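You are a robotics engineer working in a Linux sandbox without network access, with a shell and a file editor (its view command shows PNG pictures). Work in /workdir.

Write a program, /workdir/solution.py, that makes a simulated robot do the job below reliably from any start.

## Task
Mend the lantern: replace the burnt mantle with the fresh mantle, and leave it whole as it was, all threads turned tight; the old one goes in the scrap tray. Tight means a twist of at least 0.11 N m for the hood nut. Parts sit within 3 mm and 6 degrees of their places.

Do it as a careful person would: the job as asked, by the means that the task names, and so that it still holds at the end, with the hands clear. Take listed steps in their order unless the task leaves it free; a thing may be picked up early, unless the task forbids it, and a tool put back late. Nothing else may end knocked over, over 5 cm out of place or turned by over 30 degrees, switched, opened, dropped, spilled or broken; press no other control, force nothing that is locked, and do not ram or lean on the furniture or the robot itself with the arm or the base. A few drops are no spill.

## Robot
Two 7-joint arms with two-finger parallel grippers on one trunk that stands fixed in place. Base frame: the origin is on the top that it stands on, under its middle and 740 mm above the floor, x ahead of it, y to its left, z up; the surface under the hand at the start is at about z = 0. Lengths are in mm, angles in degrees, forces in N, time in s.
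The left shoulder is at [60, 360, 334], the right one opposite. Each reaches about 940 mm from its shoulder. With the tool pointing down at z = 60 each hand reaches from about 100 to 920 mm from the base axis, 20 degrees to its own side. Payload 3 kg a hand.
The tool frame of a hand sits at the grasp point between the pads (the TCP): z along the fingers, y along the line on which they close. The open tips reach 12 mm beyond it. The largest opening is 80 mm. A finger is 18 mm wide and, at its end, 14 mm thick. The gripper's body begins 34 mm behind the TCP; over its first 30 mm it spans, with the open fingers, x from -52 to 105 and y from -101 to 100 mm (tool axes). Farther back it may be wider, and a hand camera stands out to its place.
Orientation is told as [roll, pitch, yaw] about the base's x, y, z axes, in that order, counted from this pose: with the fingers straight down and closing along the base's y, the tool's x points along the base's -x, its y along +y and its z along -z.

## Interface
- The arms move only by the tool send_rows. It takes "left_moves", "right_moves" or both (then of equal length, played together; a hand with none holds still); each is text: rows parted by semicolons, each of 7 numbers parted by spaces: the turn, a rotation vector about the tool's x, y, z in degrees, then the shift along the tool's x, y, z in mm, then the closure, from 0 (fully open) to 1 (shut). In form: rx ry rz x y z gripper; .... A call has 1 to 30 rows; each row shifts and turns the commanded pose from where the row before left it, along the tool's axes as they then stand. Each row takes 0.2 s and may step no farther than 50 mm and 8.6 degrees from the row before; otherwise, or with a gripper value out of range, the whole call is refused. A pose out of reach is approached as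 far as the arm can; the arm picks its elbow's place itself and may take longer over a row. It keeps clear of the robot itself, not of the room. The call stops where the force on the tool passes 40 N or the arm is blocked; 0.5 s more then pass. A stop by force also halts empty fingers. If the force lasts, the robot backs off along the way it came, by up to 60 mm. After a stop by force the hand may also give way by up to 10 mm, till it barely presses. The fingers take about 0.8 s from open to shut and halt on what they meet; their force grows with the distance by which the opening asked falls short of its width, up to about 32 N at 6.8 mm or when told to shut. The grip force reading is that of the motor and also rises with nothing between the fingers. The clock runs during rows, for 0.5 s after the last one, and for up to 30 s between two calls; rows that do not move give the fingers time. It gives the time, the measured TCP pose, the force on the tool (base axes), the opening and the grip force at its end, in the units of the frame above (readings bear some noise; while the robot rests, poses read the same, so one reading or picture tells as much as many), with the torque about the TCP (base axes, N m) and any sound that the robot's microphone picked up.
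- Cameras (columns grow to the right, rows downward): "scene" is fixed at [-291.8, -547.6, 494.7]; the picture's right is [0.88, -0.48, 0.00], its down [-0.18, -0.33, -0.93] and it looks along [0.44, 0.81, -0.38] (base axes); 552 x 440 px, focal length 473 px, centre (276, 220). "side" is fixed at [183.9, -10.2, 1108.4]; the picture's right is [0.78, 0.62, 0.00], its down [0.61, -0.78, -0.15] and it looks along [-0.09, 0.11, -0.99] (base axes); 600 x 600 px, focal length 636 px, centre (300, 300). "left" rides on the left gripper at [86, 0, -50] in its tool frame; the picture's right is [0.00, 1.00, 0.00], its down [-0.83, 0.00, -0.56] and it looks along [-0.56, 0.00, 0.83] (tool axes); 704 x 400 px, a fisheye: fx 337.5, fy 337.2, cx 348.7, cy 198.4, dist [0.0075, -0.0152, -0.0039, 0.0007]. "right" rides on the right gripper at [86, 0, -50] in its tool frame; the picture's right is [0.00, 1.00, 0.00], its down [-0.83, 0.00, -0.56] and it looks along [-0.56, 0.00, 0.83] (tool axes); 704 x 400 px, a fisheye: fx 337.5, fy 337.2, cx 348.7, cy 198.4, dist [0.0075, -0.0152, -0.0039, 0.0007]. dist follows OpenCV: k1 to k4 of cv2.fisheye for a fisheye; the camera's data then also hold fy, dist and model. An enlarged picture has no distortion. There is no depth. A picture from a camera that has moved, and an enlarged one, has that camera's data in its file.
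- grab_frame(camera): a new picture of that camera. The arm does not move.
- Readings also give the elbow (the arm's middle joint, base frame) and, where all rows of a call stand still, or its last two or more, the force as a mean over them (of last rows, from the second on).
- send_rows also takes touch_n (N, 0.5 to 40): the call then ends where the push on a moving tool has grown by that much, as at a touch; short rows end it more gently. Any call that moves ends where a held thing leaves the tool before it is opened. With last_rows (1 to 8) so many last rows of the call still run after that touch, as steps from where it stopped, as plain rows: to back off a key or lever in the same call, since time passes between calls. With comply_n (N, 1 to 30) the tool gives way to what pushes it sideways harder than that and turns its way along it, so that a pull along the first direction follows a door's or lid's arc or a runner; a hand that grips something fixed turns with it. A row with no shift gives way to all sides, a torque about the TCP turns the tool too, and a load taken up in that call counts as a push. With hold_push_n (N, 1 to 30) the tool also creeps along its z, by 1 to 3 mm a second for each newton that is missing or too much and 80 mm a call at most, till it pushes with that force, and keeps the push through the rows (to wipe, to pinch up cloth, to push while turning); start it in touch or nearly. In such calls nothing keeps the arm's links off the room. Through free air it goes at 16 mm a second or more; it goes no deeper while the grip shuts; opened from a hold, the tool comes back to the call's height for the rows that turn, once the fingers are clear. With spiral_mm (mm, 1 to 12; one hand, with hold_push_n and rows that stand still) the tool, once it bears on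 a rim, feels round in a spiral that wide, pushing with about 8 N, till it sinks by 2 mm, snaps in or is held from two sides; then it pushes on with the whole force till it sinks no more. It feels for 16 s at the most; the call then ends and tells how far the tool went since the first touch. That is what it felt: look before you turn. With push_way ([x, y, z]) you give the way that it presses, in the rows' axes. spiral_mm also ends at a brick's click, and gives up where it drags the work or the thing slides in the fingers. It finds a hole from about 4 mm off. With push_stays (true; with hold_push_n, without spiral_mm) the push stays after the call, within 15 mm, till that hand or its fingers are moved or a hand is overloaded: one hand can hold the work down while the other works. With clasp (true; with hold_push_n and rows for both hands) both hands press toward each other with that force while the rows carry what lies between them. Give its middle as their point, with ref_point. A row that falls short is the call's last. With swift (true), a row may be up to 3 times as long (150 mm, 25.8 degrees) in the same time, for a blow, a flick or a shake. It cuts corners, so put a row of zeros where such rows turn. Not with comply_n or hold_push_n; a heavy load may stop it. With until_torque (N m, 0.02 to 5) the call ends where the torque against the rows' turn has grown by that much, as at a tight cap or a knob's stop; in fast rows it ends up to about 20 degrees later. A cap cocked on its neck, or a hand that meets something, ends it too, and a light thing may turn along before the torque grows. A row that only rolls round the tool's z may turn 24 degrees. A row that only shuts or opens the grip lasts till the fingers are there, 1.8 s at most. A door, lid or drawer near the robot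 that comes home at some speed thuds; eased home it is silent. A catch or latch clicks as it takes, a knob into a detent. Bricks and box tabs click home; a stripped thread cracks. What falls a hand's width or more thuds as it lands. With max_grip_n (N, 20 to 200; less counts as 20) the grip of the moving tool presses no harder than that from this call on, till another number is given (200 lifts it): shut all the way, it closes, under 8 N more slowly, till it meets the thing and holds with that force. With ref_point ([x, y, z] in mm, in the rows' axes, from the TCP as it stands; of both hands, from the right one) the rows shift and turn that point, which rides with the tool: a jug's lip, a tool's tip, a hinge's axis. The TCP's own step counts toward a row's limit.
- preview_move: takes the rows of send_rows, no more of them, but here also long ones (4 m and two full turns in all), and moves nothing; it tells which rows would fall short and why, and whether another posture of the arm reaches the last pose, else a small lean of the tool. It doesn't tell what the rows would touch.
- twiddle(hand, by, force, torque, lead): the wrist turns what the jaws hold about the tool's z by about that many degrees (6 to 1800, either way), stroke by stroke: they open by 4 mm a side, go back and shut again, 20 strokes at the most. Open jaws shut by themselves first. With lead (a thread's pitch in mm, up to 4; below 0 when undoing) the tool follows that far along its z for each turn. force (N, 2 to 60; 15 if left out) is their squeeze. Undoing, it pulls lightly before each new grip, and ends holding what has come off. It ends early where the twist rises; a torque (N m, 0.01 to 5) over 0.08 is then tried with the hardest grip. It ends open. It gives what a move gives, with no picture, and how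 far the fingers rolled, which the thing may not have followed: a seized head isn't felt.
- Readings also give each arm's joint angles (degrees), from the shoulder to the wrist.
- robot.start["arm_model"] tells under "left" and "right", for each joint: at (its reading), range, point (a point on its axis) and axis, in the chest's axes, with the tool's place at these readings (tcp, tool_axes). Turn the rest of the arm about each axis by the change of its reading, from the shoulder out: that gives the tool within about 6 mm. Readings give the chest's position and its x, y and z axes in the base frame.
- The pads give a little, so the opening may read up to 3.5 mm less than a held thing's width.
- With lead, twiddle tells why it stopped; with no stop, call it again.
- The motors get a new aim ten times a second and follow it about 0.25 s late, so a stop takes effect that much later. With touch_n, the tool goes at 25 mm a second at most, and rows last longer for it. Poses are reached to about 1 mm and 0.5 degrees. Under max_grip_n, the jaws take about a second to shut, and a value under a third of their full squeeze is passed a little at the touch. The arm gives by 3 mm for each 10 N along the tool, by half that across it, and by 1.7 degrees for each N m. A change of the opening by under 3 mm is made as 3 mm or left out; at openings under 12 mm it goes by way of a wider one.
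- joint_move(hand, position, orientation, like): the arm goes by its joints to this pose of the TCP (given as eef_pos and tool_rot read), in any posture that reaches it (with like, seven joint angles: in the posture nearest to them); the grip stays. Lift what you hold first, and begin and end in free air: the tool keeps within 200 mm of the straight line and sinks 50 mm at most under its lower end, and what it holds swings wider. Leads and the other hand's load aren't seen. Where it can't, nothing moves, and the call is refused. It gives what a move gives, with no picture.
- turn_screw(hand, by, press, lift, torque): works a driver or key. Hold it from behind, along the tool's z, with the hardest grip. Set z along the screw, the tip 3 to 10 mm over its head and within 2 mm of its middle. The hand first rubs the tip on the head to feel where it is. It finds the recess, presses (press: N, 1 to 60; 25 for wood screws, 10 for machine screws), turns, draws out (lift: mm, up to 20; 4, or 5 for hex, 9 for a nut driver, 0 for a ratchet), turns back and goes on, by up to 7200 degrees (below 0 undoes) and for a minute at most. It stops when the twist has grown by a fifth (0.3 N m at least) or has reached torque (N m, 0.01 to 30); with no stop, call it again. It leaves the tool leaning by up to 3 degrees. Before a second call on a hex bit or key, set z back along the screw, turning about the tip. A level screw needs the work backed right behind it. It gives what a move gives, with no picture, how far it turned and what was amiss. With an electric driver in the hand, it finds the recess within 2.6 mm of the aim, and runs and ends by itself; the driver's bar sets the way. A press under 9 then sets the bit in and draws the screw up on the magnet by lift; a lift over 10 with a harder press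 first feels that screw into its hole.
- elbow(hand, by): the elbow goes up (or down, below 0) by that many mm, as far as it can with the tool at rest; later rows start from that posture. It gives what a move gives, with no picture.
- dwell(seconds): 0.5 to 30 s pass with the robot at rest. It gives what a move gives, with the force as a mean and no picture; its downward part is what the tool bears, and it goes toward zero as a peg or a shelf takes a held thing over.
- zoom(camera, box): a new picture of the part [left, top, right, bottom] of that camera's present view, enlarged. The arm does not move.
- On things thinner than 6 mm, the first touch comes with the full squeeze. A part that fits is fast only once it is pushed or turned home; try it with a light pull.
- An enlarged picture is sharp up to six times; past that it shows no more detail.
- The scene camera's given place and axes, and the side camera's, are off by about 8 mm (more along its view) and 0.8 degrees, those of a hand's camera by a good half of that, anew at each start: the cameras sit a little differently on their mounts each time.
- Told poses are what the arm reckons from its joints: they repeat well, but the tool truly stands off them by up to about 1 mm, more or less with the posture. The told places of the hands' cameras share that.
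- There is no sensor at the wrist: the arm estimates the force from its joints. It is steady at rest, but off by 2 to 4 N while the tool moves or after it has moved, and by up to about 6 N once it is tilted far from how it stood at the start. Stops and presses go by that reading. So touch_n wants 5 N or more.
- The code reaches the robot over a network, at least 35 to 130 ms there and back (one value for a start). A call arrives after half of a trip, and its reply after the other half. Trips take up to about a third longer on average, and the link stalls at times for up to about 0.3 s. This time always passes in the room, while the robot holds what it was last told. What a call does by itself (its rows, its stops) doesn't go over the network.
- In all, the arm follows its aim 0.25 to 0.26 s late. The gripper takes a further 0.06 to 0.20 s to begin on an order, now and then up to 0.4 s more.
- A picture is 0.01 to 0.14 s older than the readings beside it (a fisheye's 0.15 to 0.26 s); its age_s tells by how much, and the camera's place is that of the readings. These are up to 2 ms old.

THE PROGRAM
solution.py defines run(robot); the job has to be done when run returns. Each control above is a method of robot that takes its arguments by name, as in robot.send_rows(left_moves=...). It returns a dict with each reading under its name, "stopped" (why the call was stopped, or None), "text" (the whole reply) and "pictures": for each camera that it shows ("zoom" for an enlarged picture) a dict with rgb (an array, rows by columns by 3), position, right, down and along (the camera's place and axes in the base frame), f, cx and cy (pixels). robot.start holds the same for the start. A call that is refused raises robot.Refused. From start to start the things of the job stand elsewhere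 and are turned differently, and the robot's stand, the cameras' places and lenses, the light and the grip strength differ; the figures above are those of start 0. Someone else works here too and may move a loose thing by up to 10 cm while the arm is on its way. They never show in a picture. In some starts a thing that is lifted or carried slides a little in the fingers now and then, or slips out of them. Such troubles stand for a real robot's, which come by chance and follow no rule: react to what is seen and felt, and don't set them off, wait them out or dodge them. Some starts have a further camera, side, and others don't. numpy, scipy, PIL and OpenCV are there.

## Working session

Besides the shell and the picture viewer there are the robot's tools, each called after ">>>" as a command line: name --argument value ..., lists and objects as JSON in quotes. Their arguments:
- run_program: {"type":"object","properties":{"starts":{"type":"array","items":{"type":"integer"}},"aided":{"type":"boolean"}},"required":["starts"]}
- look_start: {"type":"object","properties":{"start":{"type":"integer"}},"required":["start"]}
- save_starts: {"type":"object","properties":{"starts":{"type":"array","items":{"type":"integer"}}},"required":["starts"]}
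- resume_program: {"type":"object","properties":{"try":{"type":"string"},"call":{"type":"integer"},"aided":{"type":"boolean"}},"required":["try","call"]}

Start 0 reads:
time: 0.0
left_eef_pos: [477.0, 352.0, 423.5]
left_tool_rot: [0.0, 0.0, -0.1]
left_force: [0.1, -0.1, 0.0]
left_moment: [0.01, 0.02, -0.01]
left_grip_width: 79.9
left_finger_force: 0.1
left_joint angles: [2.3, -25.8, -1.0, 131.4, -0.5, 74.4, 1.4]
left_elbow: [-3.1, 364.0, 653.9]
right_eef_pos: [484.8, -27.3, 438.2]
right_tool_rot: [0.0, 0.0, -0.1]
right_force: [0.0, 0.0, 0.0]
right_moment: [0.0, 0.0, 0.0]
right_grip_width: 79.9
right_finger_force: 0.0
right_joint angles: [33.3, -4.3, 4.6, 107.9, 0.3, 76.4, 37.9]
right_elbow: [105.0, -322.2, 655.0]
chest position: [0.1, -0.1, 333.8]
chest axes: [[1.0, -0.0004, 0.0], [0.0004, 1.0, 0.0], [0.0, 0.0, 1.0]]
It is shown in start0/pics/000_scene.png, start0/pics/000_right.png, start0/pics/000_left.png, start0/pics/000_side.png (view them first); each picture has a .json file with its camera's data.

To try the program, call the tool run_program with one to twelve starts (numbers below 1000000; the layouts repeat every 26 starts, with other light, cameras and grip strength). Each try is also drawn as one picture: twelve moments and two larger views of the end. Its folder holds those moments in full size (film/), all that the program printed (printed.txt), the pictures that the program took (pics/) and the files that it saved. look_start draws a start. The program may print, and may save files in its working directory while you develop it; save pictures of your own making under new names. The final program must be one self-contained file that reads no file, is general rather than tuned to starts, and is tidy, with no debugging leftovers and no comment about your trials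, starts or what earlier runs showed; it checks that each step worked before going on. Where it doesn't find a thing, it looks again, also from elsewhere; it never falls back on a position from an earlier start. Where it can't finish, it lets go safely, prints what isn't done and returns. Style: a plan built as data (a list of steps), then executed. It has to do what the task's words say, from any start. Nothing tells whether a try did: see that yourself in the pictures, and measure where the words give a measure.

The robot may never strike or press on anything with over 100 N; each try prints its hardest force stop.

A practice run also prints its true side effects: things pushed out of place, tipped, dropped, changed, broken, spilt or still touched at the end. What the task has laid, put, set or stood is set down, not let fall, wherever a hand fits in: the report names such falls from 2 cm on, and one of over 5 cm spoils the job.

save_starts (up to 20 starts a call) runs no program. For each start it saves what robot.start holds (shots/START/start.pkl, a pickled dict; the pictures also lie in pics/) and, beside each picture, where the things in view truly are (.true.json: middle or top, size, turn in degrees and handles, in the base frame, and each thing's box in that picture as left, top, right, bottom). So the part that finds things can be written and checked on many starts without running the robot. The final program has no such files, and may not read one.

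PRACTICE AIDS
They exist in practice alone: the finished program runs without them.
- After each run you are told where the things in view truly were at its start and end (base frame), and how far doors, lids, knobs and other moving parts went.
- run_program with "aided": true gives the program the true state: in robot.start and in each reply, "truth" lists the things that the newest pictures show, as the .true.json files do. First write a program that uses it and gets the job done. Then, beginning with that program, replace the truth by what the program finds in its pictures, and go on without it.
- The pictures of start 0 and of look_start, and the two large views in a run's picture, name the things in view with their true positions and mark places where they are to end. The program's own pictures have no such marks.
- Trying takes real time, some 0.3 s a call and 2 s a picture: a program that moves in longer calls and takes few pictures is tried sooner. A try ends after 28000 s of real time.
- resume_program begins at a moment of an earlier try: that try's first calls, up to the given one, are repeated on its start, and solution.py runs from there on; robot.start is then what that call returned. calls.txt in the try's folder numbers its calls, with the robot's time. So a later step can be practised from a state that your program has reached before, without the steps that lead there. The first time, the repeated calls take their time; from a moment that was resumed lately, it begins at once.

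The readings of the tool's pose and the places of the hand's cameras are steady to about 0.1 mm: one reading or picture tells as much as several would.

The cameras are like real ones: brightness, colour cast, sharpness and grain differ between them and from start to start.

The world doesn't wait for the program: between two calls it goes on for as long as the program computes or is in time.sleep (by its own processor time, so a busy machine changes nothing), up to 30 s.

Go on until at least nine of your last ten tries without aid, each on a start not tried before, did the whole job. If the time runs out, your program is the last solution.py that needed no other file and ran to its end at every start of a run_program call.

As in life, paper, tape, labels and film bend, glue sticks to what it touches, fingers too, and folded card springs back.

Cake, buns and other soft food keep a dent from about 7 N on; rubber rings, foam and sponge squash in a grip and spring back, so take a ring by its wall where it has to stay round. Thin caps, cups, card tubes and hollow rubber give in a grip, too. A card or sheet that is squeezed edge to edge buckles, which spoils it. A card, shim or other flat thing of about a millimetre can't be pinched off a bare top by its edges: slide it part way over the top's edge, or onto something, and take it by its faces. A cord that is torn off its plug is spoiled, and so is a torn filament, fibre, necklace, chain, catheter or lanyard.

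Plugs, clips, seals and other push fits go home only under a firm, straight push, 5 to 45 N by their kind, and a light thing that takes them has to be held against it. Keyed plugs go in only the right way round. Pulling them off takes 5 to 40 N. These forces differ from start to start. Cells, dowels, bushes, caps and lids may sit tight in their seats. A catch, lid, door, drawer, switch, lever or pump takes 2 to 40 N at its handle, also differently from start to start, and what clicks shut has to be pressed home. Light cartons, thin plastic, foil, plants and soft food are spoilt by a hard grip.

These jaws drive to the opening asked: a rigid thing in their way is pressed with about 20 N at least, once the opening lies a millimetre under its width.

```bash
cd /workdir; ls -laR . | head -60; for f in start0/pics/*.json; do echo $f; cat $f; echo; done; nproc; free -g; python3 -c "import cv2, scipy, numpy; print(cv2.__version__, scipy.__version__, numpy.__version__)"
```

```text
.:
total 16
drwxr-xr-x  4 agent agent 4096 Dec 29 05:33 .
drwxr-xr-x 22 root  root  4096 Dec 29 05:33 ..
drwxr-xr-x  2 agent agent 4096 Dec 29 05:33 pics
drwxr-xr-x  3 agent agent 4096 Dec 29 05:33 start0

./pics:
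total 8
drwxr-xr-x 2 agent agent 4096 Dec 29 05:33 .
drwxr-xr-x 4 agent agent 4096 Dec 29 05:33 ..

./start0:
total 12
drwxr-xr-x 3 agent agent 4096 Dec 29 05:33 .
drwxr-xr-x 4 agent agent 4096 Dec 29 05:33 ..
drwxr-xr-x 2 agent agent 4096 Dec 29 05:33 pics

./start0/pics:
total 1528
drwxr-xr-x 2 agent agent   4096 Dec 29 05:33 .
drwxr-xr-x 3 agent agent   4096 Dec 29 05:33 ..
-rw-r--r-- 1 agent agent    267 Jan  1  1970 000_left.json
-rw-r--r-- 1 agent agent 371559 Jan  1  1970 000_left.png
-rw-r--r-- 1 agent agent    269 Jan  1  1970 000_right.json
-rw-r--r-- 1 agent agent 368381 Jan  1  1970 000_right.png
-rw-r--r-- 1 agent agent    197 Jan  1  1970 000_scene.json
-rw-r--r-- 1 agent agent 336367 Jan  1  1970 000_scene.png
-rw-r--r-- 1 agent agent    195 Jan  1  1970 000_side.json
-rw-r--r-- 1 agent agent 455342 Jan  1  1970 000_side.png
start0/pics/000_left.json
{"position": [390.2, 351.8, 473.5], "right": [0.0012, 1.0, 0.0002], "down": [0.826, -0.0011, 0.5636], "along": [0.5636, -0.0005, -0.826], "f": 337.5, "cx": 348.7, "cy": 198.4, "fy": 337.2, "dist": [0.0075, -0.0152, -0.0039, 0.0007], "model": "fisheye", "age_s": 0.24}
start0/pics/000_right.json
{"position": [398.7, -28.3, 488.8], "right": [0.002, 1.0, 0.0003], "down": [0.8261, -0.0019, 0.5636], "along": [0.5636, -0.0009, -0.8261], "f": 337.5, "cx": 348.7, "cy": 198.4, "fy": 337.2, "dist": [0.0075, -0.0152, -0.0039, 0.0007], "model": "fisheye", "age_s": 0.194}
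start0/pics/000_scene.json
{"position": [-291.8, -547.6, 494.7], "right": [0.8788, -0.4772, 0.0], "down": [-0.1803, -0.3321, -0.9259], "along": [0.4418, 0.8137, -0.3778], "f": 472.7, "cx": 276.0, "cy": 220.0, "age_s": 0.097}
start0/pics/000_side.json
{"position": [183.9, -10.2, 1108.4], "right": [0.7834, 0.6215, 0.0], "down": [0.6149, -0.7751, -0.1451], "along": [-0.0901, 0.1136, -0.9894], "f": 636.2, "cx": 300.0, "cy": 300.0, "age_s": 0.055}
2
               total        used        free      shared  buff/cache   available
Mem:               3           0           3           0           0           3
Swap:              0           0           0
4.12.0 1.16.1 2.3.5
```

View /workdir/start0/pics/000_scene.png

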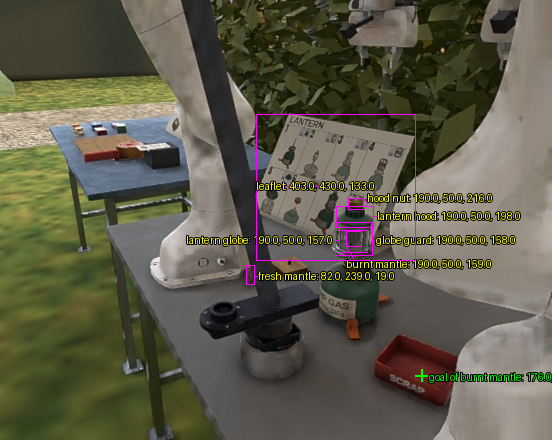

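View /workdir/start0/pics/000_right.png

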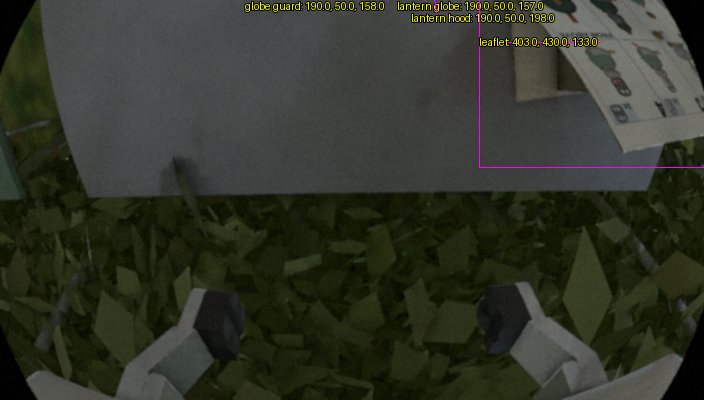

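View /workdir/start0/pics/000_left.png

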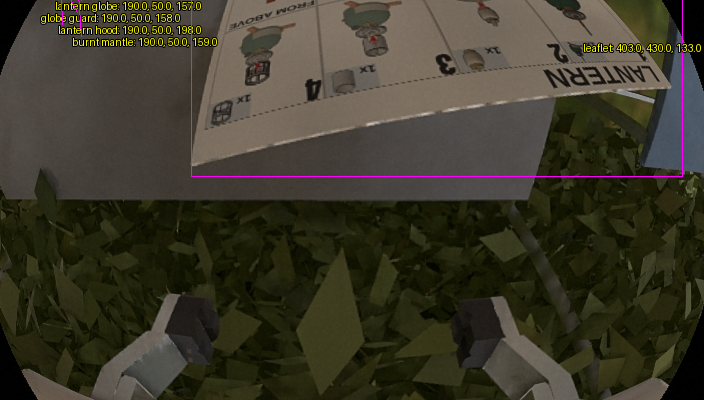

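View /workdir/start0/pics/000_side.png

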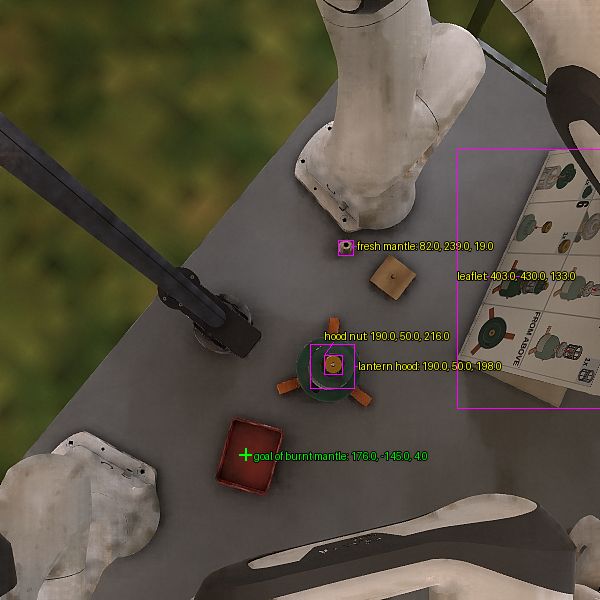

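>>> save_starts --starts '[0,1,2,3,4,5,6,7,8,9,10,11,12]'

```text
shots/0: start.pkl, pics/000_scene.true.json, pics/000_right.true.json, pics/000_left.true.json, pics/000_side.true.json
shots/1: start.pkl, pics/000_scene.true.json, pics/000_right.true.json, pics/000_left.true.json, pics/000_side.true.json
shots/2: start.pkl, pics/000_scene.true.json, pics/000_right.true.json, pics/000_left.true.json, pics/000_side.true.json
shots/3: start.pkl, pics/000_scene.true.json, pics/000_right.true.json, pics/000_left.true.json, pics/000_side.true.json
shots/4: start.pkl, pics/000_scene.true.json, pics/000_right.true.json, pics/000_left.true.json, pics/000_side.true.json
shots/5: start.pkl, pics/000_scene.true.json, pics/000_right.true.json, pics/000_left.true.json, pics/000_side.true.json
shots/6: start.pkl, pics/000_scene.true.json, pics/000_right.true.json, pics/000_left.true.json, pics/000_side.true.json
shots/7: start.pkl, pics/000_scene.true.json, pics/000_right.true.json, pics/000_left.true.json, pics/000_side.true.json
shots/8: start.pkl, pics/000_scene.true.json, pics/000_right.true.json, pics/000_left.true.json, pics/000_side.true.json
shots/9: start.pkl, pics/000_scene.true.json, pics/000_right.true.json, pics/000_left.true.json, pics/000_side.true.json
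shots/10: start.pkl, pics/000_scene.true.json, pics/000_right.true.json, pics/000_left.true.json, pics/000_side.true.json
shots/11: start.pkl, pics/000_scene.true.json, pics/000_right.true.json, pics/000_left.true.json, pics/000_side.true.json
shots/12: start.pkl, pics/000_scene.true.json, pics/000_right.true.json, pics/000_left.true.json, pics/000_side.true.json
```

```bash
cd /workdir; ls -R shots/0; for f in shots/0/pics/*.true.json; do echo $f; cat $f; echo; done; python3 -c "
import pickle
d=pickle.load(open('shots/0/start.pkl','rb'))
for k,v in d.items():
    if k=='pictures':
        for c,p in v.items(): print(c,{a:(b if a!='rgb' else b.shape) for a,b in p.items()})
    else: print(k,repr(v))
"
```

```text
shots/0:
pics
start.pkl

shots/0/pics:
000_left.json
000_left.png
000_left.true.json
000_right.json
000_right.png
000_right.true.json
000_scene.json
000_scene.png
000_scene.true.json
000_side.json
000_side.png
000_side.true.json
shots/0/pics/000_left.true.json
{"time_s": 0.0, "things": [{"name": "fresh mantle", "centre": [82.0, 239.0, 19.0], "size": [25.0, 24.0, 38.0], "yaw": 140.0, "tilt": 0, "foot_top_z": [0.0, 38.0]}, {"name": "lantern globe", "centre": [190.0, 50.0, 157.0], "size": [48.0, 47.0, 55.0], "yaw": -90.0, "tilt": 0, "foot_top_z": [129.0, 184.0], "box": [55, -117, 107, -71]}, {"name": "globe guard", "centre": [190.0, 50.0, 158.0], "size": [60.0, 59.0, 58.0], "yaw": -90.0, "tilt": 0, "foot_top_z": [129.0, 187.0], "box": [41, -121, 114, -57]}, {"name": "lantern hood", "centre": [190.0, 50.0, 198.0], "size": [64.0, 64.0, 22.0], "yaw": -90.0, "tilt": 0, "foot_top_z": [187.0, 209.0], "box": [58, -93, 66, -86]}, {"name": "hood nut", "centre": [190.0, 50.0, 216.0], "size": [25.0, 25.0, 14.0], "yaw": -90.0, "tilt": 0, "foot_top_z": [209.0, 223.0]}, {"name":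 "burnt mantle", "centre": [190.0, 50.0, 159.0], "size": [25.0, 24.0, 38.0], "yaw": -90.0, "tilt": 0, "foot_top_z": [140.0, 178.0], "box": [72, -108, 90, -93]}, {"name": "scrap tray inside", "top": [176.0, -145.0, 4.0], "size": [100.0, 80.0], "yaw": -67.0}, {"name": "leaflet", "centre": [403.0, 430.0, 133.0], "size": [420.0, 193.0, 265.0], "yaw": -77.0, "tilt": 0, "foot_top_z": [0.0, 265.0], "box": [191, -78, 682, 176]}]}
shots/0/pics/000_right.true.json
{"time_s": 0.0, "things": [{"name": "fresh mantle", "centre": [82.0, 239.0, 19.0], "size": [25.0, 24.0, 38.0], "yaw": 140.0, "tilt": 0, "foot_top_z": [0.0, 38.0]}, {"name": "lantern globe", "centre": [190.0, 50.0, 157.0], "size": [48.0, 47.0, 55.0], "yaw": -90.0, "tilt": 0, "foot_top_z": [129.0, 184.0], "box": [397, -174, 453, -146]}, {"name": "globe guard", "centre": [190.0, 50.0, 158.0], "size": [60.0, 59.0, 58.0], "yaw": -90.0, "tilt": 0, "foot_top_z": [129.0, 187.0], "box": [391, -174, 468, -138]}, {"name": "lantern hood", "centre": [190.0, 50.0, 198.0], "size": [64.0, 64.0, 22.0], "yaw": -90.0, "tilt": 0, "foot_top_z": [187.0, 209.0], "box": [411, -172, 462, -158]}, {"name": "hood nut", "centre": [190.0, 50.0, 216.0], "size": [25.0, 25.0, 14.0], "yaw": -90.0, "tilt": 0, "foot_top_z": [209.0, 223.0]}, {"name": "burnt mantle", "centre": [190.0, 50.0, 159.0], "size": [25.0, 24.0, 38.0], "yaw": -90.0, "tilt": 0, "foot_top_z": [140.0, 178.0]}, {"name": "scrap tray inside", "top": [176.0, -145.0, 4.0], "size": [100.0, 80.0], "yaw": -67.0}, {"name": "leaflet", "centre": [403.0, 430.0, 133.0], "size": [420.0, 193.0, 265.0], "yaw": -77.0, "tilt": 0, "foot_top_z": [0.0, 265.0], "box": [479, -79, 722, 167]}]}
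shots/0/pics/000_scene.true.json
{"time_s": 0.0, "things": [{"name": "fresh mantle", "centre": [82.0, 239.0, 19.0], "size": [25.0, 24.0, 38.0], "yaw": 140.0, "tilt": 0, "foot_top_z": [0.0, 38.0], "box": [246, 265, 254, 284]}, {"name": "lantern globe", "centre": [190.0, 50.0, 157.0], "size": [48.0, 47.0, 55.0], "yaw": -90.0, "tilt": 0, "foot_top_z": [129.0, 184.0], "box": [339, 230, 367, 252]}, {"name": "globe guard", "centre": [190.0, 50.0, 158.0], "size": [60.0, 59.0, 58.0], "yaw": -90.0, "tilt": 0, "foot_top_z": [129.0, 187.0], "box": [335, 222, 372, 255]}, {"name": "lantern hood", "centre": [190.0, 50.0, 198.0], "size": [64.0, 64.0, 22.0], "yaw": -90.0, "tilt": 0, "foot_top_z": [187.0, 209.0], "box": [336, 206, 373, 227]}, {"name": "hood nut", "centre": [190.0, 50.0, 216.0], "size": [25.0, 25.0, 14.0], "yaw": -90.0, "tilt": 0, "foot_top_z": [209.0, 223.0], "box": [348, 198, 363, 209]}, {"name": "burnt mantle", "centre": [190.0, 50.0, 159.0], "size": [25.0, 24.0, 38.0], "yaw": -90.0, "tilt": 0, "foot_top_z": [140.0, 178.0], "box": [346, 231, 361, 246]}, {"name": "scrap tray inside", "top": [176.0, -145.0, 4.0], "size": [100.0, 80.0], "yaw": -67.0}, {"name": "leaflet", "centre": [403.0, 430.0, 133.0], "size": [420.0, 193.0, 265.0], "yaw": -77.0, "tilt": 0, "foot_top_z": [0.0, 265.0], "box": [256, 114, 415, 260]}]}
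shots/0/pics/000_side.true.json
{"time_s": 0.0, "things": [{"name": "fresh mantle", "centre": [82.0, 239.0, 19.0], "size": [25.0, 24.0, 38.0], "yaw": 140.0, "tilt": 0, "foot_top_z": [0.0, 38.0], "box": [338, 240, 353, 255]}, {"name": "lantern globe", "centre": [190.0, 50.0, 157.0], "size": [48.0, 47.0, 55.0], "yaw": -90.0, "tilt": 0, "foot_top_z": [129.0, 184.0]}, {"name": "globe guard", "centre": [190.0, 50.0, 158.0], "size": [60.0, 59.0, 58.0], "yaw": -90.0, "tilt": 0, "foot_top_z": [129.0, 187.0]}, {"name": "lantern hood", "centre": [190.0, 50.0, 198.0], "size": [64.0, 64.0, 22.0], "yaw": -90.0, "tilt": 0, "foot_top_z": [187.0, 209.0], "box": [310, 344, 354, 388]}, {"name": "hood nut", "centre": [190.0, 50.0, 216.0], "size": [25.0, 25.0, 14.0], "yaw": -90.0, "tilt": 0, "foot_top_z": [209.0, 223.0], "box": [324, 355, 342, 374]}, {"name": "burnt mantle", "centre": [190.0, 50.0, 159.0], "size": [25.0, 24.0, 38.0], "yaw": -90.0, "tilt": 0, "foot_top_z": [140.0, 178.0]}, {"name": "scrap tray inside", "top": [176.0, -145.0, 4.0], "size": [100.0, 80.0], "yaw": -67.0}, {"name": "leaflet", "centre": [403.0, 430.0, 133.0], "size": [420.0, 193.0, 265.0], "yaw": -77.0, "tilt": 0, "foot_top_z": [0.0, 265.0], "box": [457, 149, 600, 408]}]}
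stopped None
text 'time: 0.0\nleft_eef_pos: [477.0, 352.0, 423.5]\nleft_tool_rot: [0.0, 0.0, -0.1]\nleft_force: [0.1, -0.1, 0.0]\nleft_moment: [0.01, 0.02, -0.01]\nleft_grip_width: 79.9\nleft_finger_force: 0.1\nleft_joint angles: [2.3, -25.8, -1.0, 131.4, -0.5, 74.4, 1.4]\nleft_elbow: [-3.1, 364.0, 653.9]\nright_eef_pos: [484.8, -27.3, 438.2]\nright_tool_rot: [0.0, 0.0, -0.1]\nright_force: [0.0, 0.0, 0.0]\nright_moment: [0.0, 0.0, 0.0]\nright_grip_width: 79.9\nright_finger_force: 0.0\nright_joint angles: [33.3, -4.3, 4.6, 107.9, 0.3, 76.4, 37.9]\nright_elbow: [105.0, -322.2, 655.0]\nchest position: [0.1, -0.1, 333.8]\nchest axes: [[1.0, -0.0004, 0.0], [0.0004, 1.0, 0.0], [0.0, 0.0, 1.0]]'
time 0.0
left_eef_pos [477.0, 352.0, 423.5]
left_tool_rot [0.0, 0.0, -0.1]
left_force [0.1, -0.1, 0.0]
left_moment [0.01, 0.02, -0.01]
left_grip_width 79.9
left_finger_force 0.1
left_joint angles [2.3, -25.8, -1.0, 131.4, -0.5, 74.4, 1.4]
left_elbow [-3.1, 364.0, 653.9]
right_eef_pos [484.8, -27.3, 438.2]
right_tool_rot [0.0, 0.0, -0.1]
right_force [0.0, 0.0, 0.0]
right_moment [0.0, 0.0, 0.0]
right_grip_width 79.9
right_finger_force 0.0
right_joint angles [33.3, -4.3, 4.6, 107.9, 0.3, 76.4, 37.9]
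right_elbow [105.0, -322.2, 655.0]
chest position [0.1, -0.1, 333.8]
chest axes [[1.0, -0.0004, 0.0], [0.0004, 1.0, 0.0], [0.0, 0.0, 1.0]]
scene {'position': array([-291.8, -547.6,  494.7]), 'right': array([ 0.8788, -0.4772,  0.    ]), 'down': array([-0.1803, -0.3321, -0.9259]), 'along': array([ 0.4418,  0.8137, -0.3778]), 'f': 472.7, 'cx': 276.0, 'cy': 220.0, 'age_s': 0.097, 'rgb': (440, 552, 3)}
right {'position': array([398.7, -28.3, 488.8]), 'right': array([2.e-03, 1.e+00, 3.e-04]), 'down': array([ 0.8261, -0.0019,  0.5636]), 'along': array([ 0.5636, -0.0009, -0.8261]), 'f': 337.5, 'cx': 348.7, 'cy': 198.4, 'fy': 337.2, 'dist': array([ 0.0075, -0.0152, -0.0039,  0.0007]), 'model': 'fisheye', 'age_s': 0.194, 'rgb': (400, 704, 3)}
left {'position': array([390.2, 351.8, 473.5]), 'right': array([1.2e-03, 1.0e+00, 2.0e-04]), 'down': array([ 0.826 , -0.0011,  0.5636]), 'along': array([ 5.636e-01, -5.000e-04, -8.260e-01]), 'f': 337.5, 'cx': 348.7, 'cy': 198.4, 'fy': 337.2, 'dist': array([ 0.0075, -0.0152, -0.0039,  0.0007]), 'model': 'fisheye', 'age_s': 0.24, 'rgb': (400, 704, 3)}
side {'position': array([ 183.9,  -10.2, 1108.4]), 'right': array([0.7834, 0.6215, 0.    ]), 'down': array([ 0.6149, -0.7751, -0.1451]), 'along': array([-0.0901,  0.1136, -0.9894]), 'f': 636.2, 'cx': 300.0, 'cy': 300.0, 'age_s': 0.055, 'rgb': (600, 600, 3)}
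arm_model {'left': {'at': [2.27, -25.81, -1.02, 131.43, -0.46, 74.37, 1.42], 'range': [[-164.0, 164.0], [-99.0, 99.0], [-164.0, 164.0], [6.0, 174.0], [-164.0, 164.0], [-33.0, 179.0], [-209.0, 119.0]], 'point': [[60.0, 360.0, 0.0], [60.0, 360.0, 0.0], [-77.5, 365.4, 284.5], [-3.2, 364.0, 320.4], [388.7, 354.6, 296.5], [388.7, 354.6, 296.5], [476.7, 352.3, 189.5]], 'axis': [[0.0, 0.0, -1.0], [0.0395, 0.9992, 0.0], [0.435, -0.0172, -0.9002], [0.0235, 0.9997, -0.0078], [-0.9628, 0.0247, 0.2692], [0.0257, 0.9997, 0.0], [-0.0002, 0.0, 1.0]], 'slides': [False, False, False, False, False, False, False], 'tcp': [476.7, 352.3, 89.5], 'tool_axes': [[-1.0, 0.0008, -0.0002], [0.0008, 1.0, 0.0], [0.0002, 0.0, -1.0]]}, 'right': {'at': [33.26, -4.26, 4.64, 107.86, 0.35, 76.37, 37.89], 'range': [[-164.0, 164.0], [-99.0, 99.0], [-164.0, 164.0], [6.0, 174.0], [-164.0, 164.0], [-33.0, 179.0], [-209.0, 119.0]], 'point': [[60.0, -360.0, 0.0], [60.0, -360.0, 0.0], [40.4, -372.9, 315.2], [105.3, -322.3, 321.3], [415.2, -81.3, 311.1], [415.2, -81.3, 311.1], [484.8, -27.3, 204.1]], 'axis': [[0.0, 0.0, 1.0], [-0.5485, 0.8362, 0.0], [-0.0621, -0.0407, 0.9972], [-0.6141, 0.7892, -0.006], [0.7679, 0.5957, -0.2354], [-0.613, 0.7901, -0.0001], [0.0003, 0.0001, -1.0]], 'slides': [False, False, False, False, False, False, False], 'tcp': [484.8, -27.3, 104.1], 'tool_axes': [[-1.0, 0.0015, -0.0003], [0.0015, 1.0, 0.0001], [0.0003, 0.0001, -1.0]]}}
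```

>>> save_starts --starts '[13,14,15,16,17,18,19,20,21,22,23,24,25]'

```text
shots/13: start.pkl, pics/000_scene.true.json, pics/000_right.true.json, pics/000_left.true.json, pics/000_side.true.json
shots/14: start.pkl, pics/000_scene.true.json, pics/000_right.true.json, pics/000_left.true.json, pics/000_side.true.json
shots/15: start.pkl, pics/000_scene.true.json, pics/000_right.true.json, pics/000_left.true.json, pics/000_side.true.json
shots/16: start.pkl, pics/000_scene.true.json, pics/000_right.true.json, pics/000_left.true.json, pics/000_side.true.json
shots/17: start.pkl, pics/000_scene.true.json, pics/000_right.true.json, pics/000_left.true.json, pics/000_side.true.json
shots/18: start.pkl, pics/000_scene.true.json, pics/000_right.true.json, pics/000_left.true.json, pics/000_side.true.json
shots/19: start.pkl, pics/000_scene.true.json, pics/000_right.true.json, pics/000_left.true.json, pics/000_side.true.json
shots/20: start.pkl, pics/000_scene.true.json, pics/000_right.true.json, pics/000_left.true.json, pics/000_side.true.json
shots/21: start.pkl, pics/000_scene.true.json, pics/000_right.true.json, pics/000_left.true.json, pics/000_side.true.json
shots/22: start.pkl, pics/000_scene.true.json, pics/000_right.true.json, pics/000_left.true.json, pics/000_side.true.json
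shots/23: start.pkl, pics/000_scene.true.json, pics/000_right.true.json, pics/000_left.true.json, pics/000_side.true.json
shots/24: start.pkl, pics/000_scene.true.json, pics/000_right.true.json, pics/000_left.true.json, pics/000_side.true.json
shots/25: start.pkl, pics/000_scene.true.json, pics/000_right.true.json, pics/000_left.true.json, pics/000_side.true.json
```

```bash
cd /workdir; cat > summ.py <<'E'
import pickle,json,glob,sys,os
import numpy as np
for s in sorted(int(x) for x in os.listdir('shots')):
    d=pickle.load(open(f'shots/{s}/start.pkl','rb'))
    t={x['name']:x for x in json.load(open(f'shots/{s}/pics/000_scene.true.json'))['things']}
    def c(n):
        x=t.get(n)
        if not x: return None
        return [int(v) for v in x.get('centre',x.get('top'))],int(x['yaw'])
    print(s,list(d['pictures']),'L',d['left_eef_pos'],'R',d['right_eef_pos'],'chest',d['chest position'])
    print('   fresh',c('fresh mantle'),'nut',c('hood nut'),'tray',c('scrap tray inside'),'leaf',c('leaflet'),'scene',d['pictures']['scene']['position'], d['pictures']['scene']['rgb'].shape, d['pictures']['scene']['f'])
    print('   ',[(n,x['size']) for n,x in t.items()])
E
python3 summ.py
```

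```text
0 ['scene', 'right', 'left', 'side'] L [477.0, 352.0, 423.5] R [484.8, -27.3, 438.2] chest [0.1, -0.1, 333.8]
   fresh ([82, 239, 19], 140) nut ([190, 50, 216], -90) tray ([176, -145, 4], -67) leaf ([403, 430, 133], -77) scene [-291.8 -547.6  494.7] (440, 552, 3) 472.7
    [('fresh mantle', [25.0, 24.0, 38.0]), ('lantern globe', [48.0, 47.0, 55.0]), ('globe guard', [60.0, 59.0, 58.0]), ('lantern hood', [64.0, 64.0, 22.0]), ('hood nut', [25.0, 25.0, 14.0]), ('burnt mantle', [25.0, 24.0, 38.0]), ('scrap tray inside', [100.0, 80.0]), ('leaflet', [420.0, 193.0, 265.0])]
1 ['scene', 'right', 'left', 'side'] L [447.7, 352.3, 432.1] R [524.1, -96.5, 426.6] chest [-0.1, -0.2, 333.9]
   fresh ([223, 303, 19], 158) nut ([190, 50, 216], -90) tray ([241, -202, 4], -79) leaf ([556, 349, 133], -79) scene [253.4 870.5 719.4] (440, 552, 3) 447.3
    [('fresh mantle', [25.0, 24.0, 38.0]), ('lantern globe', [48.0, 47.0, 55.0]), ('globe guard', [60.0, 59.0, 58.0]), ('lantern hood', [64.0, 64.0, 22.0]), ('hood nut', [25.0, 25.0, 14.0]), ('burnt mantle', [25.0, 24.0, 38.0]), ('scrap tray inside', [100.0, 80.0]), ('leaflet', [420.0, 193.0, 265.0])]
2 ['scene', 'right', 'left', 'side'] L [383.7, 517.6, 390.1] R [485.2, 1.5, 429.1] chest [-0.1, -0.1, 333.8]
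   fresh ([205, 295, 12], -25) nut ([190, 150, 216], -90) tray ([182, -43, 4], -96) leaf ([473, 413, 133], -105) scene [ 81.1 961.3 731. ] (440, 552, 3) 521.0
    [('fresh mantle', [25.0, 24.0, 38.0]), ('lantern globe', [48.0, 47.0, 55.0]), ('globe guard', [60.0, 59.0, 58.0]), ('lantern hood', [64.0, 64.0, 22.0]), ('hood nut', [25.0, 25.0, 14.0]), ('burnt mantle', [25.0, 24.0, 38.0]), ('scrap tray inside', [100.0, 80.0]), ('leaflet', [420.0, 193.0, 265.0]), ('mantle block', [60.0, 60.0, 26.0])]
3 ['scene', 'right', 'left', 'side'] L [442.1, 333.7, 474.3] R [407.0, -51.2, 452.6] chest [-0.3, 0.1, 334.1]
   fresh ([233, 333, 19], -22) nut ([190, 50, 216], -90) tray ([75, -184, 4], -102) leaf ([494, 376, 133], -98) scene [-344.3 -381.6  879.2] (440, 552, 3) 413.1
    [('fresh mantle', [25.0, 24.0, 38.0]), ('lantern globe', [48.0, 47.0, 55.0]), ('globe guard', [60.0, 59.0, 58.0]), ('lantern hood', [64.0, 64.0, 22.0]), ('hood nut', [25.0, 25.0, 14.0]), ('burnt mantle', [25.0, 24.0, 38.0]), ('scrap tray inside', [100.0, 80.0]), ('leaflet', [420.0, 193.0, 265.0])]
4 ['scene', 'right', 'left', 'side'] L [377.1, 573.1, 445.2] R [484.0, 37.6, 407.2] chest [0.1, -0.0, 333.9]
   fresh ([124, 184, 19], 54) nut ([170, 113, 216], -135) tray ([93, -116, 4], -145) leaf ([549, 77, 133], -132) scene [-594.   151.6 1174. ] (440, 552, 3) 604.4
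    [('fresh mantle', [25.0, 24.0, 38.0]), ('lantern globe', [48.0, 47.0, 55.0]), ('globe guard', [60.0, 59.0, 58.0]), ('lantern hood', [64.0, 64.0, 22.0]), ('hood nut', [25.0, 25.0, 14.0]), ('burnt mantle', [25.0, 24.0, 38.0]), ('scrap tray inside', [100.0, 80.0]), ('leaflet', [420.0, 193.0, 265.0])]
5 ['scene', 'right', 'left', 'side'] L [483.6, -35.6, 401.7] R [344.9, -500.6, 415.3] chest [-0.0, -0.0, 333.9]
   fresh ([217, -249, 19], -59) nut ([160, -100, 216], 90) tray ([164, 156, 4], 64) leaf None scene [-494.6  -61.2  950.7] (440, 552, 3) 522.5
    [('fresh mantle', [25.0, 24.0, 38.0]), ('lantern globe', [48.0, 47.0, 55.0]), ('globe guard', [60.0, 59.0, 58.0]), ('lantern hood', [64.0, 64.0, 22.0]), ('hood nut', [25.0, 25.0, 14.0]), ('burnt mantle', [25.0, 24.0, 38.0]), ('scrap tray inside', [100.0, 80.0])]
6 ['scene', 'right', 'left', 'side'] L [484.6, -21.2, 486.6] R [413.8, -451.2, 405.2] chest [-0.2, 0.1, 334.0]
   fresh ([223, 131, 19], 150) nut ([240, -150, 216], -90) tray ([242, -403, 4], -54) leaf ([559, 19, 133], -79) scene [  18.7 -767.5  812.5] (440, 552, 3) 490.4
    [('fresh mantle', [25.0, 24.0, 38.0]), ('lantern globe', [48.0, 47.0, 55.0]), ('globe guard', [60.0, 59.0, 58.0]), ('lantern hood', [64.0, 64.0, 22.0]), ('hood nut', [25.0, 25.0, 14.0]), ('burnt mantle', [25.0, 24.0, 38.0]), ('scrap tray inside', [100.0, 80.0]), ('leaflet', [420.0, 193.0, 265.0]), ('scrap tray', [110.0, 90.0, 30.0])]
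7 ['scene', 'right', 'left', 'side'] L [344.3, 438.8, 486.2] R [530.1, 23.9, 470.4] chest [-0.1, -0.0, 333.9]
   fresh ([90, 174, 19], -29) nut ([190, 150, 216], -90) tray ([207, -72, 4], -54) leaf ([458, 515, 133], -97) scene [983.2 299.3 725.9] (440, 552, 3) 445.8
    [('fresh mantle', [25.0, 24.0, 38.0]), ('lantern globe', [48.0, 47.0, 55.0]), ('globe guard', [60.0, 59.0, 58.0]), ('lantern hood', [64.0, 64.0, 22.0]), ('hood nut', [25.0, 25.0, 14.0]), ('burnt mantle', [25.0, 24.0, 38.0]), ('scrap tray inside', [100.0, 80.0]), ('leaflet', [420.0, 193.0, 265.0])]
8 ['scene', 'right', 'left', 'side'] L [408.0, -44.4, 450.3] R [461.2, -509.2, 435.1] chest [0.2, -0.0, 333.9]
   fresh ([199, -296, 31], -108) nut ([110, -150, 216], 90) tray ([171, 101, 4], 119) leaf None scene [ 340.3 -880.3  877.6] (440, 552, 3) 515.6
    [('fresh mantle', [25.0, 24.0, 38.0]), ('lantern globe', [48.0, 47.0, 55.0]), ('globe guard', [60.0, 59.0, 58.0]), ('lantern hood', [64.0, 64.0, 22.0]), ('hood nut', [25.0, 25.0, 14.0]), ('burnt mantle', [25.0, 24.0, 38.0]), ('scrap tray inside', [100.0, 80.0])]
9 ['scene', 'right', 'left', 'side'] L [483.7, -41.0, 442.4] R [347.4, -411.3, 469.5] chest [-0.1, 0.1, 334.0]
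   fresh ([228, -469, 19], 72) nut ([160, -200, 216], 90) tray ([136, 2, 4], 88) leaf None scene [ 481.8 -943.4  682.4] (440, 552, 3) 550.0
    [('fresh mantle', [25.0, 24.0, 38.0]), ('lantern globe', [48.0, 47.0, 55.0]), ('globe guard', [60.0, 59.0, 58.0]), ('lantern hood', [64.0, 64.0, 22.0]), ('hood nut', [25.0, 25.0, 14.0]), ('burnt mantle', [25.0, 24.0, 38.0]), ('scrap tray inside', [100.0, 80.0])]
10 ['scene', 'right', 'left', 'side'] L [482.9, -47.9, 418.1] R [344.7, -500.6, 389.0] chest [0.1, -0.1, 334.0]
   fresh ([139, 139, 19], 123) nut ([190, -150, 216], -90) tray ([282, -407, 4], -58) leaf ([559, 97, 133], -93) scene [-628.  1408.7 1585.6] (440, 552, 3) 604.4
    [('fresh mantle', [25.0, 24.0, 38.0]), ('lantern globe', [48.0, 47.0, 55.0]), ('globe guard', [60.0, 59.0, 58.0]), ('lantern hood', [64.0, 64.0, 22.0]), ('hood nut', [25.0, 25.0, 14.0]), ('burnt mantle', [25.0, 24.0, 38.0]), ('scrap tray inside', [100.0, 80.0]), ('leaflet', [420.0, 193.0, 265.0]), ('scrap tray', [110.0, 90.0, 30.0])]
11 ['scene', 'right', 'left', 'side'] L [467.6, 371.6, 455.5] R [644.1, -105.0, 459.4] chest [-0.1, 0.0, 334.0]
   fresh ([249, 262, 19], -177) nut ([190, 50, 216], -90) tray ([200, -231, 4], -65) leaf ([452, 374, 133], -98) scene [ -31.  -317.2 1004.4] (440, 552, 3) 397.7
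    [('fresh mantle', [25.0, 24.0, 38.0]), ('lantern globe', [48.0, 47.0, 55.0]), ('globe guard', [60.0, 59.0, 58.0]), ('lantern hood', [64.0, 64.0, 22.0]), ('hood nut', [25.0, 25.0, 14.0]), ('burnt mantle', [25.0, 24.0, 38.0]), ('scrap tray inside', [100.0, 80.0]), ('leaflet', [420.0, 193.0, 265.0])]
12 ['scene', 'right', 'left', 'side'] L [583.6, 232.0, 461.2] R [451.9, -360.1, 389.2] chest [0.1, -0.0, 333.9]
   fresh ([153, 254, 19], -5) nut ([140, 0, 216], -90) tray ([20, -195, 4], -110) leaf ([552, 199, 133], -91) scene [-399.9 -610.3  714.8] (440, 552, 3) 475.3
    [('fresh mantle', [25.0, 24.0, 38.0]), ('lantern globe', [48.0, 47.0, 55.0]), ('globe guard', [60.0, 59.0, 58.0]), ('lantern hood', [64.0, 64.0, 22.0]), ('hood nut', [25.0, 25.0, 14.0]), ('burnt mantle', [25.0, 24.0, 38.0]), ('scrap tray inside', [100.0, 80.0]), ('leaflet', [420.0, 193.0, 265.0])]
13 ['scene', 'right', 'left', 'side'] L [533.6, 302.1, 454.5] R [476.4, -90.2, 460.3] chest [0.0, 0.2, 334.1]
   fresh ([289, 180, 19], 94) nut ([190, 50, 216], -90) tray ([281, -178, 4], -106) leaf ([580, 280, 133], -96) scene [  53.1 1125.1  947.5] (440, 552, 3) 604.4
    [('fresh mantle', [25.0, 24.0, 38.0]), ('lantern globe', [48.0, 47.0, 55.0]), ('globe guard', [60.0, 59.0, 58.0]), ('lantern hood', [64.0, 64.0, 22.0]), ('hood nut', [25.0, 25.0, 14.0]), ('burnt mantle', [25.0, 24.0, 38.0]), ('scrap tray inside', [100.0, 80.0]), ('leaflet', [420.0, 193.0, 265.0])]
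14 ['scene', 'right', 'left', 'side'] L [483.5, 175.3, 479.6] R [694.3, -360.0, 389.9] chest [0.1, 0.1, 333.9]
   fresh ([243, -217, 19], -72) nut ([160, 0, 216], 90) tray ([185, 201, 4], 104) leaf None scene [491.7 627.7 919.2] (440, 552, 3) 584.4
    [('fresh mantle', [25.0, 24.0, 38.0]), ('lantern globe', [48.0, 47.0, 55.0]), ('globe guard', [60.0, 59.0, 58.0]), ('lantern hood', [64.0, 64.0, 22.0]), ('hood nut', [25.0, 25.0, 14.0]), ('scrap tray inside', [100.0, 80.0])]
15 ['scene', 'right', 'left', 'side'] L [529.0, 38.3, 394.2] R [392.6, -284.7, 408.2] chest [-0.2, -0.1, 334.0]
   fresh ([232, 66, 19], -45) nut ([190, -50, 216], -90) tray ([265, -231, 4], -99) leaf ([551, 234, 133], -82) scene [ 888.6 -282.7  712.7] (440, 552, 3) 524.2
    [('fresh mantle', [25.0, 24.0, 38.0]), ('lantern globe', [48.0, 47.0, 55.0]), ('globe guard', [60.0, 59.0, 58.0]), ('lantern hood', [64.0, 64.0, 22.0]), ('hood nut', [25.0, 25.0, 14.0]), ('burnt mantle', [25.0, 24.0, 38.0]), ('scrap tray inside', [100.0, 80.0]), ('leaflet', [420.0, 193.0, 265.0]), ('scrap tray', [110.0, 90.0, 30.0])]
16 ['scene', 'right', 'left', 'side'] L [393.6, 436.9, 458.0] R [551.5, 16.0, 387.9] chest [0.0, 0.0, 333.8]
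   fresh ([188, 304, 19], -175) nut ([190, 150, 216], -90) tray ([171, -72, 4], -119) leaf ([445, 446, 133], -98) scene [-232.5 -303.5  779.7] (440, 552, 3) 411.6
    [('fresh mantle', [25.0, 24.0, 38.0]), ('lantern globe', [48.0, 47.0, 55.0]), ('globe guard', [60.0, 59.0, 58.0]), ('lantern hood', [64.0, 64.0, 22.0]), ('hood nut', [25.0, 25.0, 14.0]), ('burnt mantle', [25.0, 24.0, 38.0]), ('scrap tray inside', [100.0, 80.0]), ('leaflet', [420.0, 193.0, 265.0])]
17 ['scene', 'right', 'left', 'side'] L [420.0, 304.5, 399.6] R [661.3, -166.9, 384.5] chest [0.2, 0.1, 333.9]
   fresh ([209, 302, 19], -16) nut ([190, 50, 216], -90) tray ([211, -204, 4], -65) leaf ([540, 210, 133], -81) scene [ 359.6 1045.8  939.7] (440, 552, 3) 604.4
    [('fresh mantle', [25.0, 24.0, 38.0]), ('lantern globe', [48.0, 47.0, 55.0]), ('globe guard', [60.0, 59.0, 58.0]), ('lantern hood', [64.0, 64.0, 22.0]), ('hood nut', [25.0, 25.0, 14.0]), ('burnt mantle', [25.0, 24.0, 38.0]), ('scrap tray inside', [100.0, 80.0]), ('leaflet', [420.0, 193.0, 265.0])]
18 ['scene', 'right', 'left', 'side'] L [389.9, 491.1, 410.3] R [484.1, 30.7, 383.9] chest [0.1, -0.0, 333.9]
   fresh ([299, 343, 19], 46) nut ([240, 200, 216], -90) tray ([143, -46, 4], -54) leaf ([440, 604, 133], -101) scene [  17.9 1092.6  783.2] (440, 552, 3) 476.2
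    [('fresh mantle', [25.0, 24.0, 38.0]), ('lantern globe', [48.0, 47.0, 55.0]), ('globe guard', [60.0, 59.0, 58.0]), ('lantern hood', [64.0, 64.0, 22.0]), ('hood nut', [25.0, 25.0, 14.0]), ('burnt mantle', [25.0, 24.0, 38.0]), ('scrap tray inside', [100.0, 80.0]), ('leaflet', [420.0, 193.0, 265.0]), ('mantle block', [60.0, 60.0, 26.0]), ('lantern base', [168.0, 146.0, 225.0])]
19 ['scene', 'right', 'left', 'side'] L [369.9, 561.9, 486.8] R [483.1, 47.1, 395.6] chest [-0.1, 0.1, 334.0]
   fresh ([164, 35, 12], -34) nut ([254, 170, 216], 45) tray ([409, 302, 4], 34) leaf None scene [1189.9  583.4 1046.6] (440, 552, 3) 604.4
    [('fresh mantle', [25.0, 24.0, 38.0]), ('lantern globe', [48.0, 47.0, 55.0]), ('globe guard', [60.0, 59.0, 58.0]), ('lantern hood', [64.0, 64.0, 22.0]), ('hood nut', [25.0, 25.0, 14.0]), ('burnt mantle', [25.0, 24.0, 38.0]), ('scrap tray inside', [100.0, 80.0]), ('lantern base', [168.0, 146.0, 225.0])]
20 ['scene', 'right', 'left', 'side'] L [477.1, -88.6, 415.3] R [338.7, -518.3, 386.2] chest [-0.1, 0.0, 334.1]
   fresh ([163, 80, 19], 17) nut ([240, -150, 216], -90) tray ([262, -330, 4], -120) leaf ([581, 114, 133], -85) scene [ 624.1 -522.3  995. ] (440, 552, 3) 604.4
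    [('fresh mantle', [25.0, 24.0, 38.0]), ('lantern globe', [48.0, 47.0, 55.0]), ('globe guard', [60.0, 59.0, 58.0]), ('lantern hood', [64.0, 64.0, 22.0]), ('hood nut', [25.0, 25.0, 14.0]), ('burnt mantle', [25.0, 24.0, 38.0]), ('scrap tray inside', [100.0, 80.0]), ('leaflet', [420.0, 193.0, 265.0]), ('scrap tray', [110.0, 90.0, 30.0]), ('lantern base', [168.0, 146.0, 225.0])]
21 ['scene', 'right', 'left', 'side'] L [322.5, 478.7, 487.5] R [485.3, 6.3, 447.4] chest [-0.2, -0.1, 333.9]
   fresh ([230, 273, 19], -39) nut ([190, 150, 216], -90) tray ([161, -96, 4], -58) leaf ([467, 426, 133], -95) scene [-217.7 -431.7  719.3] (440, 552, 3) 425.5
    [('fresh mantle', [25.0, 24.0, 38.0]), ('lantern globe', [48.0, 47.0, 55.0]), ('globe guard', [60.0, 59.0, 58.0]), ('lantern hood', [64.0, 64.0, 22.0]), ('hood nut', [25.0, 25.0, 14.0]), ('burnt mantle', [25.0, 24.0, 38.0]), ('scrap tray inside', [100.0, 80.0]), ('leaflet', [420.0, 193.0, 265.0])]
22 ['scene', 'right', 'left', 'side'] L [481.5, -60.3, 407.5] R [460.0, -483.9, 392.0] chest [0.1, 0.0, 333.8]
   fresh ([128, -215, 19], -42) nut ([160, -100, 216], 90) tray ([159, 93, 4], 70) leaf None scene [925.8 580.6 956.3] (440, 552, 3) 604.4
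    [('fresh mantle', [25.0, 24.0, 38.0]), ('lantern globe', [48.0, 47.0, 55.0]), ('globe guard', [60.0, 59.0, 58.0]), ('lantern hood', [64.0, 64.0, 22.0]), ('hood nut', [25.0, 25.0, 14.0]), ('burnt mantle', [25.0, 24.0, 38.0]), ('scrap tray inside', [100.0, 80.0])]
23 ['scene', 'right', 'left', 'side'] L [551.4, -21.5, 396.8] R [412.8, -477.3, 406.5] chest [0.1, -0.3, 334.0]
   fresh ([153, -96, 19], 123) nut ([240, -200, 216], -90) tray ([305, -433, 4], -60) leaf ([567, 12, 133], -82) scene [-299.4  314.2  736.8] (440, 552, 3) 581.7
    [('fresh mantle', [25.0, 24.0, 38.0]), ('lantern globe', [48.0, 47.0, 55.0]), ('globe guard', [60.0, 59.0, 58.0]), ('lantern hood', [64.0, 64.0, 22.0]), ('hood nut', [25.0, 25.0, 14.0]), ('burnt mantle', [25.0, 24.0, 38.0]), ('scrap tray inside', [100.0, 80.0]), ('leaflet', [420.0, 193.0, 265.0]), ('scrap tray', [110.0, 90.0, 30.0])]
24 ['scene', 'right', 'left', 'side'] L [440.6, 543.5, 390.7] R [476.9, 86.6, 382.1] chest [-0.0, 0.1, 334.1]
   fresh ([276, 337, 19], 143) nut ([240, 200, 216], -90) tray ([134, -41, 4], -64) leaf ([502, 506, 133], -86) scene [-369.9 -467.5 1104. ] (440, 552, 3) 585.5
    [('fresh mantle', [25.0, 24.0, 38.0]), ('lantern globe', [48.0, 47.0, 55.0]), ('globe guard', [60.0, 59.0, 58.0]), ('lantern hood', [64.0, 64.0, 22.0]), ('hood nut', [25.0, 25.0, 14.0]), ('burnt mantle', [25.0, 24.0, 38.0]), ('scrap tray inside', [100.0, 80.0]), ('leaflet', [420.0, 193.0, 265.0]), ('lantern base', [168.0, 146.0, 225.0])]
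25 ['scene', 'right', 'left', 'side'] L [406.0, -58.5, 474.8] R [456.8, -479.9, 442.1] chest [-0.2, 0.3, 334.2]
   fresh ([333, -167, 12], 176) nut ([160, -100, 216], 90) tray ([169, 85, 4], 79) leaf None scene [-102.6    9.5  876.4] (440, 552, 3) 246.6
    [('fresh mantle', [25.0, 24.0, 38.0]), ('lantern globe', [48.0, 47.0, 55.0]), ('globe guard', [60.0, 59.0, 58.0]), ('lantern hood', [64.0, 64.0, 22.0]), ('hood nut', [25.0, 25.0, 14.0]), ('burnt mantle', [25.0, 24.0, 38.0]), ('scrap tray inside', [100.0, 80.0])]
```

```bash
cd /workdir; mkdir -p v; cat > mont.py <<'E'
import pickle,sys,cv2,numpy as np
def mont(ims,cols,size,out,labels=None):
    rows=(len(ims)+cols-1)//cols
    W,H=size
    o=np.zeros((rows*H,cols*W,3),np.uint8)
    for i,im in enumerate(ims):
        s=min(W/im.shape[1],H/im.shape[0])
        r=cv2.resize(im,None,fx=s,fy=s,interpolation=cv2.INTER_AREA if s<1 else cv2.INTER_CUBIC)[:H,:W].copy()
        if labels: cv2.putText(r,str(labels[i]),(5,20),0,0.7,(0,255,255),2)
        o[i//cols*H:i//cols*H+r.shape[0],i%cols*W:i%cols*W+r.shape[1]]=r
    cv2.imwrite(out,o)
if __name__=='__main__':
    cam=sys.argv[1]; ss=[int(x) for x in sys.argv[2:]]
    ims=[pickle.load(open(f'shots/{s}/start.pkl','rb'))['pictures'][cam]['rgb'][...,::-1] for s in ss]
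    mont(ims,3,(600,600) if cam=='side' else (552,440),f'v/m_{cam}_{ss[0]}.png',ss)
E
python3 mont.py side 1 2 3 4 5 6; python3 mont.py side 7 8 9 10 11 12;python3 mont.py side 13 14 15 16 17 18;python3 mont.py side 19 20 21 22 23 24 25; python3 mont.py scene 1 2 3 4 5 6 7 8 9
```

```text
(no output)
```

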